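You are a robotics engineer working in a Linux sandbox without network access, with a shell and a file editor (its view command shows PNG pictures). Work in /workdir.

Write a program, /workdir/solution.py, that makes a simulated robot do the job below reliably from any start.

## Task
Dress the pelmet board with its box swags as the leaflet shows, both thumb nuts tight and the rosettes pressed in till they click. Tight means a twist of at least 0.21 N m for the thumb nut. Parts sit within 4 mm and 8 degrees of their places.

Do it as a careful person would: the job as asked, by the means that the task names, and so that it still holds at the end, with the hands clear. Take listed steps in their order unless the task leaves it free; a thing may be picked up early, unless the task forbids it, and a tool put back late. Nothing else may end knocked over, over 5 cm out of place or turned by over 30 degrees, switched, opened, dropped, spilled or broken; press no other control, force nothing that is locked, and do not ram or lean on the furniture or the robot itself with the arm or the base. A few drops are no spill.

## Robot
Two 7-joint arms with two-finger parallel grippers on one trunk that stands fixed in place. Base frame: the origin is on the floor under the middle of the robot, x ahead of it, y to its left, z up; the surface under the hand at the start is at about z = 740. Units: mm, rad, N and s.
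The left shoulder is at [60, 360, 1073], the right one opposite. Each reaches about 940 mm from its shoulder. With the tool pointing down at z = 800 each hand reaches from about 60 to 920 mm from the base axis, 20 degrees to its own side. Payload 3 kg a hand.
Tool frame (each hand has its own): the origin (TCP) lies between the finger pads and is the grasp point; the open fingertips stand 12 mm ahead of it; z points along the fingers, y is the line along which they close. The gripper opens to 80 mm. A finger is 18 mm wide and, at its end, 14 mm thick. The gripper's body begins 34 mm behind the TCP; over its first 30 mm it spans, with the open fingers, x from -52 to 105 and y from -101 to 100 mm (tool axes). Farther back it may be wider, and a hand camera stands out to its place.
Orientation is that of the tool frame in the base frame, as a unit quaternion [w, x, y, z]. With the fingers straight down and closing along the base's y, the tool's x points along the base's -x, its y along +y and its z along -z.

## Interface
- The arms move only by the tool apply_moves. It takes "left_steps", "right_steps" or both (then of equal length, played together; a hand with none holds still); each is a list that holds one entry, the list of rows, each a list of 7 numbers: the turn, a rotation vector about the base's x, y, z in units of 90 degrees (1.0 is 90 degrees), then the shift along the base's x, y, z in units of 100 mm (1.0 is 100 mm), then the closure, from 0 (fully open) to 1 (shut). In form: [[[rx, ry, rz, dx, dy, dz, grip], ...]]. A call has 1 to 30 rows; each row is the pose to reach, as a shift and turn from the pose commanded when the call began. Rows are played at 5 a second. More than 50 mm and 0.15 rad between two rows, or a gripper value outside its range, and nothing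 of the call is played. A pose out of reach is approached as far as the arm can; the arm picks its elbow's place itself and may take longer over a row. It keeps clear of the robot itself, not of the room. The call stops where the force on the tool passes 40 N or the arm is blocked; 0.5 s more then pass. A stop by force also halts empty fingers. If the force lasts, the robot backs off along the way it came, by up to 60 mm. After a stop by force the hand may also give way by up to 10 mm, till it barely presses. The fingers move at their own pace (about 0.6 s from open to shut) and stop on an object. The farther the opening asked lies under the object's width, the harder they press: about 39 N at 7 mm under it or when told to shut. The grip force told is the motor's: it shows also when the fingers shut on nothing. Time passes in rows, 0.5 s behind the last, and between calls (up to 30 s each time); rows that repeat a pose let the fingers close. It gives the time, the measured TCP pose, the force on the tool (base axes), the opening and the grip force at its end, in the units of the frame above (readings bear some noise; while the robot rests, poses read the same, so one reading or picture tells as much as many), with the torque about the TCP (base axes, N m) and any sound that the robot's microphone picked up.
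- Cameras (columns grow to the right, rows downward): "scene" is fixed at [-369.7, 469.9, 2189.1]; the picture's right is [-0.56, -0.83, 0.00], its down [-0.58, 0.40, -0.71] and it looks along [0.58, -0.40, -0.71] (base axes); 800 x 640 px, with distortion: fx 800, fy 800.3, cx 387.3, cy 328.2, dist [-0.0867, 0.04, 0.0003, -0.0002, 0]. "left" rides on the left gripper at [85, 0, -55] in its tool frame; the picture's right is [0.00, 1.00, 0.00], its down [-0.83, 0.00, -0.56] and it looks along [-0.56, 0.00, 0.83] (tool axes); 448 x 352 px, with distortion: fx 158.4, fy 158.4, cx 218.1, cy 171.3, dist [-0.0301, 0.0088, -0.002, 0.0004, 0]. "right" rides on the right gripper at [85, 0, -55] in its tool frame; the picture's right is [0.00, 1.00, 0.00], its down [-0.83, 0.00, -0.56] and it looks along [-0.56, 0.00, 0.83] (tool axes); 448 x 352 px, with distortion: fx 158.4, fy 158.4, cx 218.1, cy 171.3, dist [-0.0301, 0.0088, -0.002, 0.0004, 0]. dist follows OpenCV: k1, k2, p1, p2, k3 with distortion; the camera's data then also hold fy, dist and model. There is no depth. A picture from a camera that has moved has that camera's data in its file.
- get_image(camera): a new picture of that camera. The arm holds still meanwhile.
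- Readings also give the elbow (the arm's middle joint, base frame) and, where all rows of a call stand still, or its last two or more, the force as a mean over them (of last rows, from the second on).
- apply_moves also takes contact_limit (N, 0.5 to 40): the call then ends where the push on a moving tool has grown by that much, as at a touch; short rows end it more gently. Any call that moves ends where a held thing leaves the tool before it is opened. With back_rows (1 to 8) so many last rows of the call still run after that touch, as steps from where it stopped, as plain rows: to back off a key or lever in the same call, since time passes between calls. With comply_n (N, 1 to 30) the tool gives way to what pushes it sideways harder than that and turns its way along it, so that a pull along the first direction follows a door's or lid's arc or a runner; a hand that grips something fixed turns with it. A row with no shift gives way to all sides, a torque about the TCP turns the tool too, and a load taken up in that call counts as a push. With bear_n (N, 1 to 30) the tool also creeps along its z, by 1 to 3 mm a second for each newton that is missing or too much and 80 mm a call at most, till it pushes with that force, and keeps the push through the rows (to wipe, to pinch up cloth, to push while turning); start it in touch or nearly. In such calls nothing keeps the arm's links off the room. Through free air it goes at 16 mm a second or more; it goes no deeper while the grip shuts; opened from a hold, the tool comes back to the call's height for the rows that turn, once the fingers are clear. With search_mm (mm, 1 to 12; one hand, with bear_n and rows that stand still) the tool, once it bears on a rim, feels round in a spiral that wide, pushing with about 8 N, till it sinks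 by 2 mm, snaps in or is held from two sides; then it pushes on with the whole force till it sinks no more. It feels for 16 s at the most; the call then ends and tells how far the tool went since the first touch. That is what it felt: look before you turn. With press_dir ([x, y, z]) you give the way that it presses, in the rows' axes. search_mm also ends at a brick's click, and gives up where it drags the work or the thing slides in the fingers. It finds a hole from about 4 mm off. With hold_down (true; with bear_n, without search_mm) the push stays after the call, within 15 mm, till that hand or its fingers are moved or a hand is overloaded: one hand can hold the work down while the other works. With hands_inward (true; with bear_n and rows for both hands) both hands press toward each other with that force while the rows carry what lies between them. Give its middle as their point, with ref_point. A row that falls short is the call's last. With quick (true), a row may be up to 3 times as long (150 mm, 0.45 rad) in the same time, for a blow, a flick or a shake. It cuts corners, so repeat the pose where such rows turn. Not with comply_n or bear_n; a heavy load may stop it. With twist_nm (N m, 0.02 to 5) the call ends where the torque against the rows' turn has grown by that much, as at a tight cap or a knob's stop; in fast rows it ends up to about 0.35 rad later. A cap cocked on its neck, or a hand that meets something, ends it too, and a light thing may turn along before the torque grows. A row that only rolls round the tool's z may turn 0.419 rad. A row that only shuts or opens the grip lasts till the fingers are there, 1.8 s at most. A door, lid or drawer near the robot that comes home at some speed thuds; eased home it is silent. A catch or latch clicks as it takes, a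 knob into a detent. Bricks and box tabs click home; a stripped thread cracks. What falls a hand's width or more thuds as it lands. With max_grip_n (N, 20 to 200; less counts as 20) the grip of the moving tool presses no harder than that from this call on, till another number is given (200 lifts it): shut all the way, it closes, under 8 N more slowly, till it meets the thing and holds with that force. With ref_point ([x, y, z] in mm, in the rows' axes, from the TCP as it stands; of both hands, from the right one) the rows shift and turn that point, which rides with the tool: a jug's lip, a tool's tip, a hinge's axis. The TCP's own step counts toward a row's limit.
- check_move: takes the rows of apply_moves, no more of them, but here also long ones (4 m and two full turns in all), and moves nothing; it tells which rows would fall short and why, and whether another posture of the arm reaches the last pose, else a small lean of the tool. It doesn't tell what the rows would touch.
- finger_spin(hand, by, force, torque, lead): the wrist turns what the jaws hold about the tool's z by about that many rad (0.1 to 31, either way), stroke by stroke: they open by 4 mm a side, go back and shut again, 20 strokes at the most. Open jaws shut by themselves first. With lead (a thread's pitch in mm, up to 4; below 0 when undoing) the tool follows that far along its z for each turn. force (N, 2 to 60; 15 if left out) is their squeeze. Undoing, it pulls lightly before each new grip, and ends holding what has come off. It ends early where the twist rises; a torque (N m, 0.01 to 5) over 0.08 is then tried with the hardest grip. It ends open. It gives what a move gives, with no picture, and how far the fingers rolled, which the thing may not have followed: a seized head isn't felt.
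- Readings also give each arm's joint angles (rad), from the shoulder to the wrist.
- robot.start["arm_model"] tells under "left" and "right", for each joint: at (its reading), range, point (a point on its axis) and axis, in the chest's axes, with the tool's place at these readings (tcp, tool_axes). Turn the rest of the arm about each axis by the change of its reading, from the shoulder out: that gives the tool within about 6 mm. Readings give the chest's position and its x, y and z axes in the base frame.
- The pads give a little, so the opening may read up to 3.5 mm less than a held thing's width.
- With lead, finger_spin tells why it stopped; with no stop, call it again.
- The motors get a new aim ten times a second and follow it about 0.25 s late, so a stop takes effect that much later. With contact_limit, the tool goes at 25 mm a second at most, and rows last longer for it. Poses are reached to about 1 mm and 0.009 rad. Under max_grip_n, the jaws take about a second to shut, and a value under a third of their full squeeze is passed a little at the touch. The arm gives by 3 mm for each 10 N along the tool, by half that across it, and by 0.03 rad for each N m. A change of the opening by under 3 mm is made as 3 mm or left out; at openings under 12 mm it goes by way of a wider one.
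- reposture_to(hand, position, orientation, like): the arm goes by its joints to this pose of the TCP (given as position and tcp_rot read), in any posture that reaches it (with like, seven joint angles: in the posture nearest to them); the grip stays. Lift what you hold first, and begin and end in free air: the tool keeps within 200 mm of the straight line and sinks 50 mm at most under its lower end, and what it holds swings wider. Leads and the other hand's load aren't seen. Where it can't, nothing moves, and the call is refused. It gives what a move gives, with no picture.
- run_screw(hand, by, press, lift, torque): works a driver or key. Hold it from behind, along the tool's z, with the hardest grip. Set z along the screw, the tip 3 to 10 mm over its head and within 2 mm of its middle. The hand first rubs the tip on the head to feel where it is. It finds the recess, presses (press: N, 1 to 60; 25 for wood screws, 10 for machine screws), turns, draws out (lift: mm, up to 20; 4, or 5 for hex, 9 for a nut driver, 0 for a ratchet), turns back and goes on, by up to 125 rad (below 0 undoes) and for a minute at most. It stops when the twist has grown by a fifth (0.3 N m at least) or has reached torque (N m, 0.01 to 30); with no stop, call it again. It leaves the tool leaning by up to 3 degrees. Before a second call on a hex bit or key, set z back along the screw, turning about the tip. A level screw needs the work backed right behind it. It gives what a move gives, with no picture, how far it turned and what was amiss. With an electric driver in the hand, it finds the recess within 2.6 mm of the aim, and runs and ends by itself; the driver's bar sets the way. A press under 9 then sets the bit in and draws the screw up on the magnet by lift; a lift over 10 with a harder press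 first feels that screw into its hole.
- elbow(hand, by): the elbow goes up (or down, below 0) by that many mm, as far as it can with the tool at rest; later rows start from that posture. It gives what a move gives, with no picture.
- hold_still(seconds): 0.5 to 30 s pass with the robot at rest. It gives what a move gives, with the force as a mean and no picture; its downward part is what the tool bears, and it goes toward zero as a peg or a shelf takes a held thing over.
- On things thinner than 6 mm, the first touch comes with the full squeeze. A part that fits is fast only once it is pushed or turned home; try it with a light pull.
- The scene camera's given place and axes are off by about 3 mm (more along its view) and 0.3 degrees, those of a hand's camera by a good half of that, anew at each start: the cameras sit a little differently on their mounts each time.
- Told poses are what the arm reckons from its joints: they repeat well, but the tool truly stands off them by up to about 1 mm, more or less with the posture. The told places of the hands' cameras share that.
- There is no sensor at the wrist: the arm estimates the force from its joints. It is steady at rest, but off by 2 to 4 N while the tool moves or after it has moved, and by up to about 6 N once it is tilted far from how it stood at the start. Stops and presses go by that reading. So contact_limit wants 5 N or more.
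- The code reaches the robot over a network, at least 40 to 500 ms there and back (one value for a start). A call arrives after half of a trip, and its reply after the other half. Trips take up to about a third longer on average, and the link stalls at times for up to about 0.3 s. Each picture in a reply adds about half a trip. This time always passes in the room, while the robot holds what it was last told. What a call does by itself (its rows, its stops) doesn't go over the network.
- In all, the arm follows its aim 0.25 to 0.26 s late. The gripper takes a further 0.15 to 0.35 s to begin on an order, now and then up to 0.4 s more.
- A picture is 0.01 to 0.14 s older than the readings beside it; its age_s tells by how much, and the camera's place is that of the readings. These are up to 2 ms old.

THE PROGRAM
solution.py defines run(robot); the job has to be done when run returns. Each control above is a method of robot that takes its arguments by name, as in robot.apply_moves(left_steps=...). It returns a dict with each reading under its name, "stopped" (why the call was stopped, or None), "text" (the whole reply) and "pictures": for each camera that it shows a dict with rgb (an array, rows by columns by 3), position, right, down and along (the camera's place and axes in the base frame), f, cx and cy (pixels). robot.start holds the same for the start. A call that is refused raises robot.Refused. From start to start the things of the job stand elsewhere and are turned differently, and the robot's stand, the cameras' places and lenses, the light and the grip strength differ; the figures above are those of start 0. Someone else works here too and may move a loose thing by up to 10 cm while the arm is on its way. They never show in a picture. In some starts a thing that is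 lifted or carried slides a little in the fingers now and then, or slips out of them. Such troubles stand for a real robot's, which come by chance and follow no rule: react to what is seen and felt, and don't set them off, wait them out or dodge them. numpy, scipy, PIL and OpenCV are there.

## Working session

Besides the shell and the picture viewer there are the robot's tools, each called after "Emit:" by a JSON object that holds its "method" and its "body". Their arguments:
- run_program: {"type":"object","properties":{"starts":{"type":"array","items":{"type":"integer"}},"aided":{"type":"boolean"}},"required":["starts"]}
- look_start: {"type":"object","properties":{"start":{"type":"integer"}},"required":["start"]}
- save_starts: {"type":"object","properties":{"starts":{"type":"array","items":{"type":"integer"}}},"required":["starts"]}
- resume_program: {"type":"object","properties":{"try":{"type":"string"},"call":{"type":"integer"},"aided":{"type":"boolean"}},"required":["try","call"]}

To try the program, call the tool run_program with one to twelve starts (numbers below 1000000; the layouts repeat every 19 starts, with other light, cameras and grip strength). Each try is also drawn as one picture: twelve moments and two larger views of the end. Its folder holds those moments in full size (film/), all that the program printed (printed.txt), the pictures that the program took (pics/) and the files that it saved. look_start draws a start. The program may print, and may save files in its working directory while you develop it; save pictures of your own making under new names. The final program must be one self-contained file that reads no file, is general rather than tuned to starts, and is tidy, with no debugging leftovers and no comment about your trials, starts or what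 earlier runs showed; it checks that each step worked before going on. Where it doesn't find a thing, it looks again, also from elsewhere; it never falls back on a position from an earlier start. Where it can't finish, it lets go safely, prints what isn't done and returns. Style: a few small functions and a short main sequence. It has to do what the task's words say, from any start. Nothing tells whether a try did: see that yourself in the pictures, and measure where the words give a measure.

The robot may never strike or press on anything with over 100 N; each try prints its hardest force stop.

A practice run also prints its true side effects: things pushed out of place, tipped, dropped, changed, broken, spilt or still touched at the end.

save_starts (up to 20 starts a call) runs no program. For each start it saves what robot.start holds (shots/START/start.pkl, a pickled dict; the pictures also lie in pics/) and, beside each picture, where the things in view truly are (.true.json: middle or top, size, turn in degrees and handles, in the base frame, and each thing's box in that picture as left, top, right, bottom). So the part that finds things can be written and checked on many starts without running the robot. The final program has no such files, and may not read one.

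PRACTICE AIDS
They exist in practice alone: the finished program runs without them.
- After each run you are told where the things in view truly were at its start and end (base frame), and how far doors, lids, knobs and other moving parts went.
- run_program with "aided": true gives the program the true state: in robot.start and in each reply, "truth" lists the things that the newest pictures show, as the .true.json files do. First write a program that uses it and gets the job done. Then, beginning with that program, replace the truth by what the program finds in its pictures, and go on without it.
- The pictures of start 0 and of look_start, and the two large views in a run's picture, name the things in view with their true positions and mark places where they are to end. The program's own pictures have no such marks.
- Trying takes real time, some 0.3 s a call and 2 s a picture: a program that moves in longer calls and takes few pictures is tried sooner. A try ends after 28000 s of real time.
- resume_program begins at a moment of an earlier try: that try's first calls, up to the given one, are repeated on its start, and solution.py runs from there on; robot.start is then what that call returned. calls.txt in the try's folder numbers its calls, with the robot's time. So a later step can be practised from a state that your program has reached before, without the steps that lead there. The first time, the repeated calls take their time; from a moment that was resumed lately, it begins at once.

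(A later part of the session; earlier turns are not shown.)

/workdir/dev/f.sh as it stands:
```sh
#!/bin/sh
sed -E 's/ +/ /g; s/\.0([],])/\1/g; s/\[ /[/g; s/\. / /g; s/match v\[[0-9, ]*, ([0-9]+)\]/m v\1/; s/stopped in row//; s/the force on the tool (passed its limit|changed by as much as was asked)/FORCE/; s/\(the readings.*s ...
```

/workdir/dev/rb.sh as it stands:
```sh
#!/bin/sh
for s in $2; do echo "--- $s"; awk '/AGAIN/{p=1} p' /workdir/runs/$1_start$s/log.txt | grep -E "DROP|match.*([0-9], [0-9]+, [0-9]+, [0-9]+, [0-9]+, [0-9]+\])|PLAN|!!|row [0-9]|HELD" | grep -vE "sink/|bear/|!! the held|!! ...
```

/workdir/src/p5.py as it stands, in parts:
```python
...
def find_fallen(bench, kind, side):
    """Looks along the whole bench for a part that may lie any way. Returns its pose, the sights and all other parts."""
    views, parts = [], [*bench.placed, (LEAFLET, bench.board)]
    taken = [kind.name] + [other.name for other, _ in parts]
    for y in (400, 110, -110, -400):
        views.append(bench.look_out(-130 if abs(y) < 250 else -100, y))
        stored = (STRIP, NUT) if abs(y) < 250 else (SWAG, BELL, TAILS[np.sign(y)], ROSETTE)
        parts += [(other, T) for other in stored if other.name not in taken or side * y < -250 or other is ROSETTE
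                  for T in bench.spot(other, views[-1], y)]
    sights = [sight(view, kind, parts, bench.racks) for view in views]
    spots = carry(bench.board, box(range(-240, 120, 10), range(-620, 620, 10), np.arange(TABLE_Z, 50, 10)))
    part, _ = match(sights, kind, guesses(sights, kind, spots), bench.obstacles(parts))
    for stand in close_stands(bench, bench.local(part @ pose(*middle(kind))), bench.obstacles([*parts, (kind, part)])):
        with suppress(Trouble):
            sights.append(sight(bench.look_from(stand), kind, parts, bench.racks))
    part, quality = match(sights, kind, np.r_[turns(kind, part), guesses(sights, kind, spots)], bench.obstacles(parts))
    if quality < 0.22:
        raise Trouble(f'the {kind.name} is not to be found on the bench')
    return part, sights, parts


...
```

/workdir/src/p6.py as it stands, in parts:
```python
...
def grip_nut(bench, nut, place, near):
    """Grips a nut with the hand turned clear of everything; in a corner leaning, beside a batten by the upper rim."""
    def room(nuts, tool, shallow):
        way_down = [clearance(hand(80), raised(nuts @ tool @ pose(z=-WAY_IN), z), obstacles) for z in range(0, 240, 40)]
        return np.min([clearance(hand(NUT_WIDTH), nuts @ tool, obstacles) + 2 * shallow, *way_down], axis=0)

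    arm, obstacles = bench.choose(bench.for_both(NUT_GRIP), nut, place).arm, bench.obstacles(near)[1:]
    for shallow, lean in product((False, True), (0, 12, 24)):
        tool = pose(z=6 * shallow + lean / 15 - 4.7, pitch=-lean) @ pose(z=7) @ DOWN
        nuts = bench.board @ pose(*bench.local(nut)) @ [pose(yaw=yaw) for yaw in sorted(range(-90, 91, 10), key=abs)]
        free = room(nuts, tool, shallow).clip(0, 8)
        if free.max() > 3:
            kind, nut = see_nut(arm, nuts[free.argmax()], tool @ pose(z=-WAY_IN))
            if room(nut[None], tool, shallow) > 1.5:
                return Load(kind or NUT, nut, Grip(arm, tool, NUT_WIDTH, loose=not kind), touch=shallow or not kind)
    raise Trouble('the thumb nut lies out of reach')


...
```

Emit:
{"method": "run_program", "body": {"starts": [7,8,9,10,11,12,13], "aided": true}}

```text
start 7: the program ran to its end; ended at 1332 s after 435 calls; force stops 0; side effects: pm nut0 on the floor; pm nut1 on the floor; picture: runs/079_start7/film.png
truly, at the start (base frame, mm): sample swag middle [587.0, 235.0, 815.0], turned -90.0 degrees; sample swag middle [587.0, -535.0, 815.0], turned -90.0 degrees; pleated tail middle [733.0, 160.0, 832.0], turned -90.0 degrees; pleated tail middle [733.0, -460.0, 832.0], turned -90.0 degrees; fabric bell middle [732.0, 260.0, 858.0], turned -90.0 degrees; cover strip middle [650.0, -135.0, 756.0], turned -86.0 degrees; thumb nut middle [554.0, -52.0, 747.0], turned -74.0 degrees; gold rosette middle [760.0, -554.0, 814.0], turned -90.0 degrees; thumb nut middle [550.0, -140.0, 747.0], turned -80.0 degrees; gold rosette middle [760.0, -626.0, 814.0], turned -90.0 degrees; pelmet leaflet middle [1068.0, -148.0, 973.0], turned -90.0 degrees
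truly, at the end (base frame, mm): 
the left swag: LOST after 3 drops

start 8: the program ran to its end; ended at 618 s after 215 calls; force stops 0; side effects: none; picture: runs/079_start8/film.png
truly, at the start (base frame, mm): sample swag middle [587.0, 235.0, 815.0], turned -90.0 degrees; sample swag middle [587.0, -535.0, 815.0], turned -90.0 degrees; pleated tail middle [733.0, 160.0, 832.0], turned -90.0 degrees; pleated tail middle [733.0, -460.0, 832.0], turned -90.0 degrees; fabric bell middle [732.0, 260.0, 858.0], turned -90.0 degrees; cover strip middle [645.0, -171.0, 756.0], turned -91.0 degrees; thumb nut middle [560.0, -121.0, 747.0], turned -105.0 degrees; gold rosette middle [760.0, -554.0, 814.0], turned -90.0 degrees; thumb nut middle [556.0, -189.0, 747.0], turned -74.0 degrees; gold rosette middle [760.0, -626.0, 814.0], turned -90.0 degrees
truly, at the end (base frame, mm): sample swag middle [727.0, -36.0, 870.0], turned -90.0 degrees; sample swag middle [612.0, -370.0, 763.0], turned -88.0 degrees; pleated tail middle [733.0, 160.0, 832.0], turned -90.0 degrees; pleated tail middle [733.0, -460.0, 832.0], turned -90.0 degrees; fabric bell middle [732.0, 260.0, 858.0], turned -90.0 degrees; cover strip middle [582.0, -169.0, 753.0], turned -89.0 degrees; thumb nut middle [540.0, -48.0, 747.0], turned -112.0 degrees; gold rosette middle [760.0, -554.0, 814.0], turned -90.0 degrees; thumb nut middle [543.0, -298.0, 747.0], turned -67.0 degrees; gold rosette middle [760.0, -626.0, 814.0], turned -90.0 degrees
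the right swag: LOST after 1 drops

start 9: the program ran to its end; ended at 621 s after 224 calls; force stops 1, the hardest at 40 N; side effects: none; picture: runs/079_start9/film.png
truly, at the start (base frame, mm): sample swag middle [587.0, 235.0, 815.0], turned -90.0 degrees; sample swag middle [587.0, -535.0, 815.0], turned -90.0 degrees; pleated tail middle [733.0, 160.0, 832.0], turned -90.0 degrees; pleated tail middle [733.0, -460.0, 832.0], turned -90.0 degrees; fabric bell middle [732.0, 260.0, 858.0], turned -90.0 degrees; cover strip middle [685.0, -147.0, 756.0], turned -89.0 degrees; thumb nut middle [598.0, -89.0, 747.0], turned -63.0 degrees; gold rosette middle [761.0, -554.0, 814.0], turned -90.0 degrees; thumb nut middle [617.0, -241.0, 747.0], turned -79.0 degrees; gold rosette middle [761.0, -626.0, 814.0], turned -90.0 degrees
truly, at the end (base frame, mm): sample swag middle [727.0, -36.0, 870.0], turned -90.0 degrees; sample swag middle [680.0, -360.0, 768.0], turned -104.0 degrees; pleated tail middle [733.0, 160.0, 832.0], turned -90.0 degrees; pleated tail middle [733.0, -461.0, 832.0], turned -90.0 degrees; fabric bell middle [732.0, 260.0, 858.0], turned -90.0 degrees; cover strip middle [588.0, -144.0, 755.0], turned -87.0 degrees; thumb nut middle [541.0, -23.0, 747.0], turned -65.0 degrees; gold rosette middle [761.0, -554.0, 814.0], turned -90.0 degrees; thumb nut middle [540.0, -272.0, 747.0], turned -39.0 degrees; gold rosette middle [761.0, -626.0, 814.0], turned -90.0 degrees
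the right swag: LOST after 1 drops

start 10: the program ran to its end; ended at 1104 s after 384 calls; force stops 0; side effects: pm swag l on the floor; picture: runs/079_start10/film.png
truly, at the start (base frame, mm): sample swag middle [587.0, 235.0, 815.0], turned -90.0 degrees; sample swag middle [587.0, -535.0, 815.0], turned -90.0 degrees; pleated tail middle [733.0, 160.0, 832.0], turned -90.0 degrees; pleated tail middle [733.0, -460.0, 832.0], turned -90.0 degrees; fabric bell middle [732.0, 260.0, 858.0], turned -90.0 degrees; cover strip middle [641.0, -142.0, 756.0], turned -89.0 degrees; thumb nut middle [546.0, -117.0, 747.0], turned -81.0 degrees; gold rosette middle [760.0, -554.0, 814.0], turned -90.0 degrees; thumb nut middle [577.0, -243.0, 747.0], turned -85.0 degrees; gold rosette middle [760.0, -626.0, 814.0], turned -90.0 degrees
truly, at the end (base frame, mm): sample swag middle [382.0, 123.0, 25.0], turned -95.0 degrees; sample swag middle [586.0, -534.0, 815.0], turned -90.0 degrees; pleated tail middle [733.0, 160.0, 832.0], turned -90.0 degrees; pleated tail middle [733.0, -460.0, 832.0], turned -90.0 degrees; fabric bell middle [732.0, 260.0, 858.0], turned -90.0 degrees; cover strip middle [587.0, -143.0, 754.0], turned -91.0 degrees; thumb nut middle [549.0, -15.0, 747.0], turned -78.0 degrees; gold rosette middle [760.0, -554.0, 814.0], turned -90.0 degrees; thumb nut middle [542.0, -267.0, 747.0], turned -85.0 degrees; gold rosette middle [761.0, -623.0, 814.0], turned -96.0 degrees
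the left swag: LOST after 3 drops

start 11: the program ran to its end; ended at 1828 s after 611 calls; force stops 0; side effects: pm nut1 on the floor; picture: runs/079_start11/film.png
truly, at the start (base frame, mm): sample swag middle [587.0, 235.0, 815.0], turned -90.0 degrees; sample swag middle [587.0, -535.0, 815.0], turned -90.0 degrees; pleated tail middle [733.0, 160.0, 832.0], turned -90.0 degrees; pleated tail middle [733.0, -460.0, 832.0], turned -90.0 degrees; fabric bell middle [732.0, 260.0, 858.0], turned -90.0 degrees; cover strip middle [654.0, -150.0, 756.0], turned -96.0 degrees; thumb nut middle [549.0, -105.0, 747.0], turned -70.0 degrees; gold rosette middle [760.0, -554.0, 814.0], turned -90.0 degrees; thumb nut middle [546.0, -242.0, 747.0], turned -93.0 degrees; gold rosette middle [760.0, -626.0, 814.0], turned -90.0 degrees
truly, at the end (base frame, mm): 
the left swag: PLACED after 3 drops
the right swag: LOST after 1 drops

start 12: the program ran to its end; ended at 1670 s after 542 calls; force stops 1, the hardest at 40 N; side effects: pm nut1 on the floor; picture: runs/079_start12/film.png
truly, at the start (base frame, mm): sample swag middle [587.0, 235.0, 815.0], turned -90.0 degrees; sample swag middle [587.0, -535.0, 815.0], turned -90.0 degrees; pleated tail middle [733.0, 160.0, 832.0], turned -90.0 degrees; pleated tail middle [733.0, -460.0, 832.0], turned -90.0 degrees; fabric bell middle [732.0, 260.0, 858.0], turned -90.0 degrees; cover strip middle [676.0, -141.0, 756.0], turned -94.0 degrees; thumb nut middle [555.0, -13.0, 747.0], turned -107.0 degrees; gold rosette middle [760.0, -554.0, 814.0], turned -90.0 degrees; thumb nut middle [550.0, -263.0, 747.0], turned -116.0 degrees; gold rosette middle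 [760.0, -626.0, 814.0], turned -90.0 degrees
truly, at the end (base frame, mm): sample swag middle [727.0, -36.0, 870.0], turned -90.0 degrees; sample swag middle [616.0, -315.0, 757.0], turned -85.0 degrees; pleated tail middle [733.0, 160.0, 832.0], turned -90.0 degrees; pleated tail middle [733.0, -460.0, 832.0], turned -91.0 degrees; fabric bell middle [732.0, 260.0, 858.0], turned -90.0 degrees; cover strip middle [547.0, -141.0, 746.0], turned -99.0 degrees; thumb nut middle [526.0, -13.0, 747.0], turned -117.0 degrees; gold rosette middle [760.0, -554.0, 814.0], turned -90.0 degrees; thumb nut middle [899.0, 64.0, 7.0], turned 47.0 degrees; gold rosette middle [760.0, -626.0, 814.0], turned -90.0 degrees
the right swag: LOST after 2 drops

start 13: the program ran to its end; ended at 602 s after 210 calls; force stops 0; side effects: none; picture: runs/079_start13/film.png
truly, at the start (base frame, mm): sample swag middle [587.0, 235.0, 815.0], turned -90.0 degrees; sample swag middle [587.0, -535.0, 815.0], turned -90.0 degrees; pleated tail middle [733.0, 160.0, 832.0], turned -90.0 degrees; pleated tail middle [733.0, -460.0, 832.0], turned -90.0 degrees; fabric bell middle [732.0, 260.0, 858.0], turned -90.0 degrees; cover strip middle [650.0, -132.0, 756.0], turned -90.0 degrees; thumb nut middle [562.0, -8.0, 747.0], turned -110.0 degrees; gold rosette middle [761.0, -554.0, 814.0], turned -90.0 degrees; thumb nut middle [558.0, -250.0, 747.0], turned -93.0 degrees; gold rosette middle [761.0, -626.0, 814.0], turned -90.0 degrees
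truly, at the end (base frame, mm): sample swag middle [727.0, -35.0, 870.0], turned -90.0 degrees; sample swag middle [642.0, -195.0, 763.0], turned -72.0 degrees; pleated tail middle [733.0, 160.0, 832.0], turned -90.0 degrees; pleated tail middle [733.0, -460.0, 832.0], turned -90.0 degrees; fabric bell middle [732.0, 260.0, 858.0], turned -90.0 degrees; cover strip middle [585.0, -129.0, 753.0], turned -91.0 degrees; thumb nut middle [542.0, -8.0, 747.0], turned -111.0 degrees; gold rosette middle [761.0, -554.0, 814.0], turned -90.0 degrees; thumb nut middle [536.0, -257.0, 747.0], turned -118.0 degrees; gold rosette middle [761.0, -626.0, 814.0], turned -90.0 degrees
the right swag: LOST after 1 drops
```

```bash
cd /workdir; dev/rb.sh 079 "7 8 9 10 11 12 13" 26 | sed -E 's/ up \[([^]]*)\]/ u[\1]/g; s/!! //g; s/is not to be found on the bench/NF/g; s/lies out of reach/OOR/g; s/PLAN //g; s/the fingers missed the swag/MISS/g'
```

```text
--- 7
 DROP [-64 131 26.]; v25 q 0.95 [-60 86 -165.] u[-0.97 0.01 0.26]; [(rL 38)];out; v36 q 0.96 [-121 -10 -177.] u[-0.98 -0 0.2 ] ; [(l 58) (r 34)]; c173 l STOP -122 98 -80 row 2; v47 q 0.96 [-118 -32 -177.] u[-0.98 -0 0.2 ] ; [(l 58) (r 34)]; HELD; DROP [-147 196 -18.]; v59 q 0.78 [-160 239 -102.] u[0.02 0 1 ] ; [(r 34)];MISS; v69 q 0.79 [-160 241 -102.] u[0.02 -0 1 ] ; [(r 10) (l 34)]; HELD; DROP [-147 196 -19.]; v82 q 0.44 [-141 239 -180.] u[-0.97 0 0.26] ;OOR; v92 q 0.44 [-140 239 -181.] u[-0.97 0.01 0.25] ;OOR;
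--- 8
 DROP [-147 -194 -19.]; v30 q 0.94 [-123 -226 -164.] u[-1 -0.01 -0.01];OOR; v40 q 0.93 [-123 -226 -165.] u[-1 -0.01 -0 ]; [(rL 37)]; c178 r STOP -181 -243 -118 row 2; c180 r STOP -166 -263 -121 row 3; v51 q 0.94 [-125 -221 -166.] u[-1 -0.02 0.02];OOR;
--- 9
 DROP [-103 -162 3.]; v30 q 0.95 [-63 -191 -159.] u[-0.99 0.01 0.15]; [(rL 59)];MISS; v41 q 0.94 [-56 -211 -160.] u[-0.99 0.03 0.15]; [(rL 63)]; c188 r STOP -86 -155 -144 row 1; c189 r STOP -87 -145 -133 row 4; c190 r STOP -88 -145 -130 row 3; v52 q 0.93 [-58 -209 -158.] u[-0.99 0.15 0.06];OOR;
--- 10
 c67 l STOP -148 407 -17 row 6; c82 l STOP -148 407 -16 row 6; DROP [-147 193 -19.]; v29 q 0.95 [-161 224 -168.] u[-1 0.02 0.06]; [(l 58) (r 34)]; HELD; DROP [-148 288 -18.]; v42 q 0.95 [-149 340 -111.] u[0.01 0.58 0.82]; [(r 34)];MEASURE is no longer as it was gripped;is no longer as it was gripped; c225 r STOP -69 -529 -33 row 22; v54 q 0.77 [-60 -543 -117.] u[0.03 0.4 0.92]; [(r 14) (l 18) (r 34)]; HELD; DROP [-148 257 -19.]; v67 q 0.00 [127 -634 77.] u[-0.2 0.13 -0.97];NF; v77 q 0.00 [-240 -589 51.] u[0.7 0.66 0.27];NF; v87 q 0.00 [-246 -284 91.] u[-0.04 0.62 0.78];NF;
--- 11
 DROP [-42 113 37.]; v25 q 0.97 [-43 99 -121.] u[-0.15 0.34 0.93]; [(r 58) (l 18) (r 34)]; c146 r STOP -142 79 276 row 10; c159 l STOP -68 530 -27 row 20; v37 q 0.84 [-9 611 -119.] u[0.01 0.06 -1 ]; [(l 14) (r 34)]; HELD; DROP [-146 226 -20.]; v50 q 0.97 [-184 217 -169.] u[-0.9 -0.08 0.42]; [(l 58) (r 34)]; HELD; DROP [-147 257 -19.]; v63 q 0.92 [-181 251 -173.] u[-0.95 -0.13 0.28]; [(lL 59)];out; v74 q 0.84 [-179 163 -169.] u[-0.97 -0.04 0.22]; [(l 58) (r 34)]; HELD; DROP [-42 -114 37.]; v92 q 0.91 [-44 -96 -167.] u[-0.96 0 0.29]; [(rL 52)];out; v103 q 0.93 [-127 -148 -168.] u[-0.99 0.1 0.12] ; [(rL 40)];out;
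--- 12
 DROP [-83 -146 14.]; v28 q 0.94 [-57 -176 -158.] u[-0.99 -0 0.13]; [(rL 49)];out; v39 q 0.94 [-132 -36 -168.] u[-1 0 0.03]; [(rL 64)];out; v50 q 0.91 [-152 -38 -168.] u[-1 0 0.03]; [(rL 62)];out; v61 q 0.96 [-151 -41 -172.] u[-0.99 0.02 0.12]; [(r 58) (l 18) (r 34)]; HELD; DROP [-83 -146 15.]; v74 q 0.94 [-48 -160 -164.] u[-0.97 0 0.24]; [(rL 59)];out; v85 q 0.93 [-82 -167 -172.] u[-0.99 -0.02 0.14]; [(rL 24)]; c400 r STOP -125 -211 -152 row 11;out; v96 q 0.95 [-77 -155 -172.] u[-0.99 0 0.11]; [(rL 62)]; c443 r STOP -146 -150 -157 row 10;out; v107 q 0.96 [-82 -152 -172.] u[-0.99 -0 0.1 ];
--- 13
 DROP [-145 -194 -19.]; v35 q 0.92 [-184 -231 -171.] u[-0.95 0.14 0.29]; [(r 58) (l 18) (r 34)]; c156 r STOP -126 20 19 row 5;the right hand cannot reach; v46 q 0.94 [-127 -55 -167.] u[-1 -0 0.03]; [(lL 23)];MISS;the left hand cannot reach;
```

```bash
cd /workdir && wc -l src/*.py && cat dev/build.sh
```

```text
   79 src/p1.py
   98 src/p1b.py
  113 src/p2.py
   27 src/p2b.py
  122 src/p2c.py
   95 src/p2d.py
  196 src/p3.py
  267 src/p4.py
  175 src/p5.py
  365 src/p6.py
 1537 total
#!/bin/sh
cd /workdir; cat src/p1.py src/p1b.py src/p2.py src/p2b.py src/p2c.py src/p2d.py src/p3.py src/p4.py src/p5.py src/p6.py > solution.py
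for f in "$@"; do cat dev/$f.py >> solution.py; done
python3 -c "import ast;ast.parse(open('/workdir/solution.py').read())" && wc -l solution.py
```

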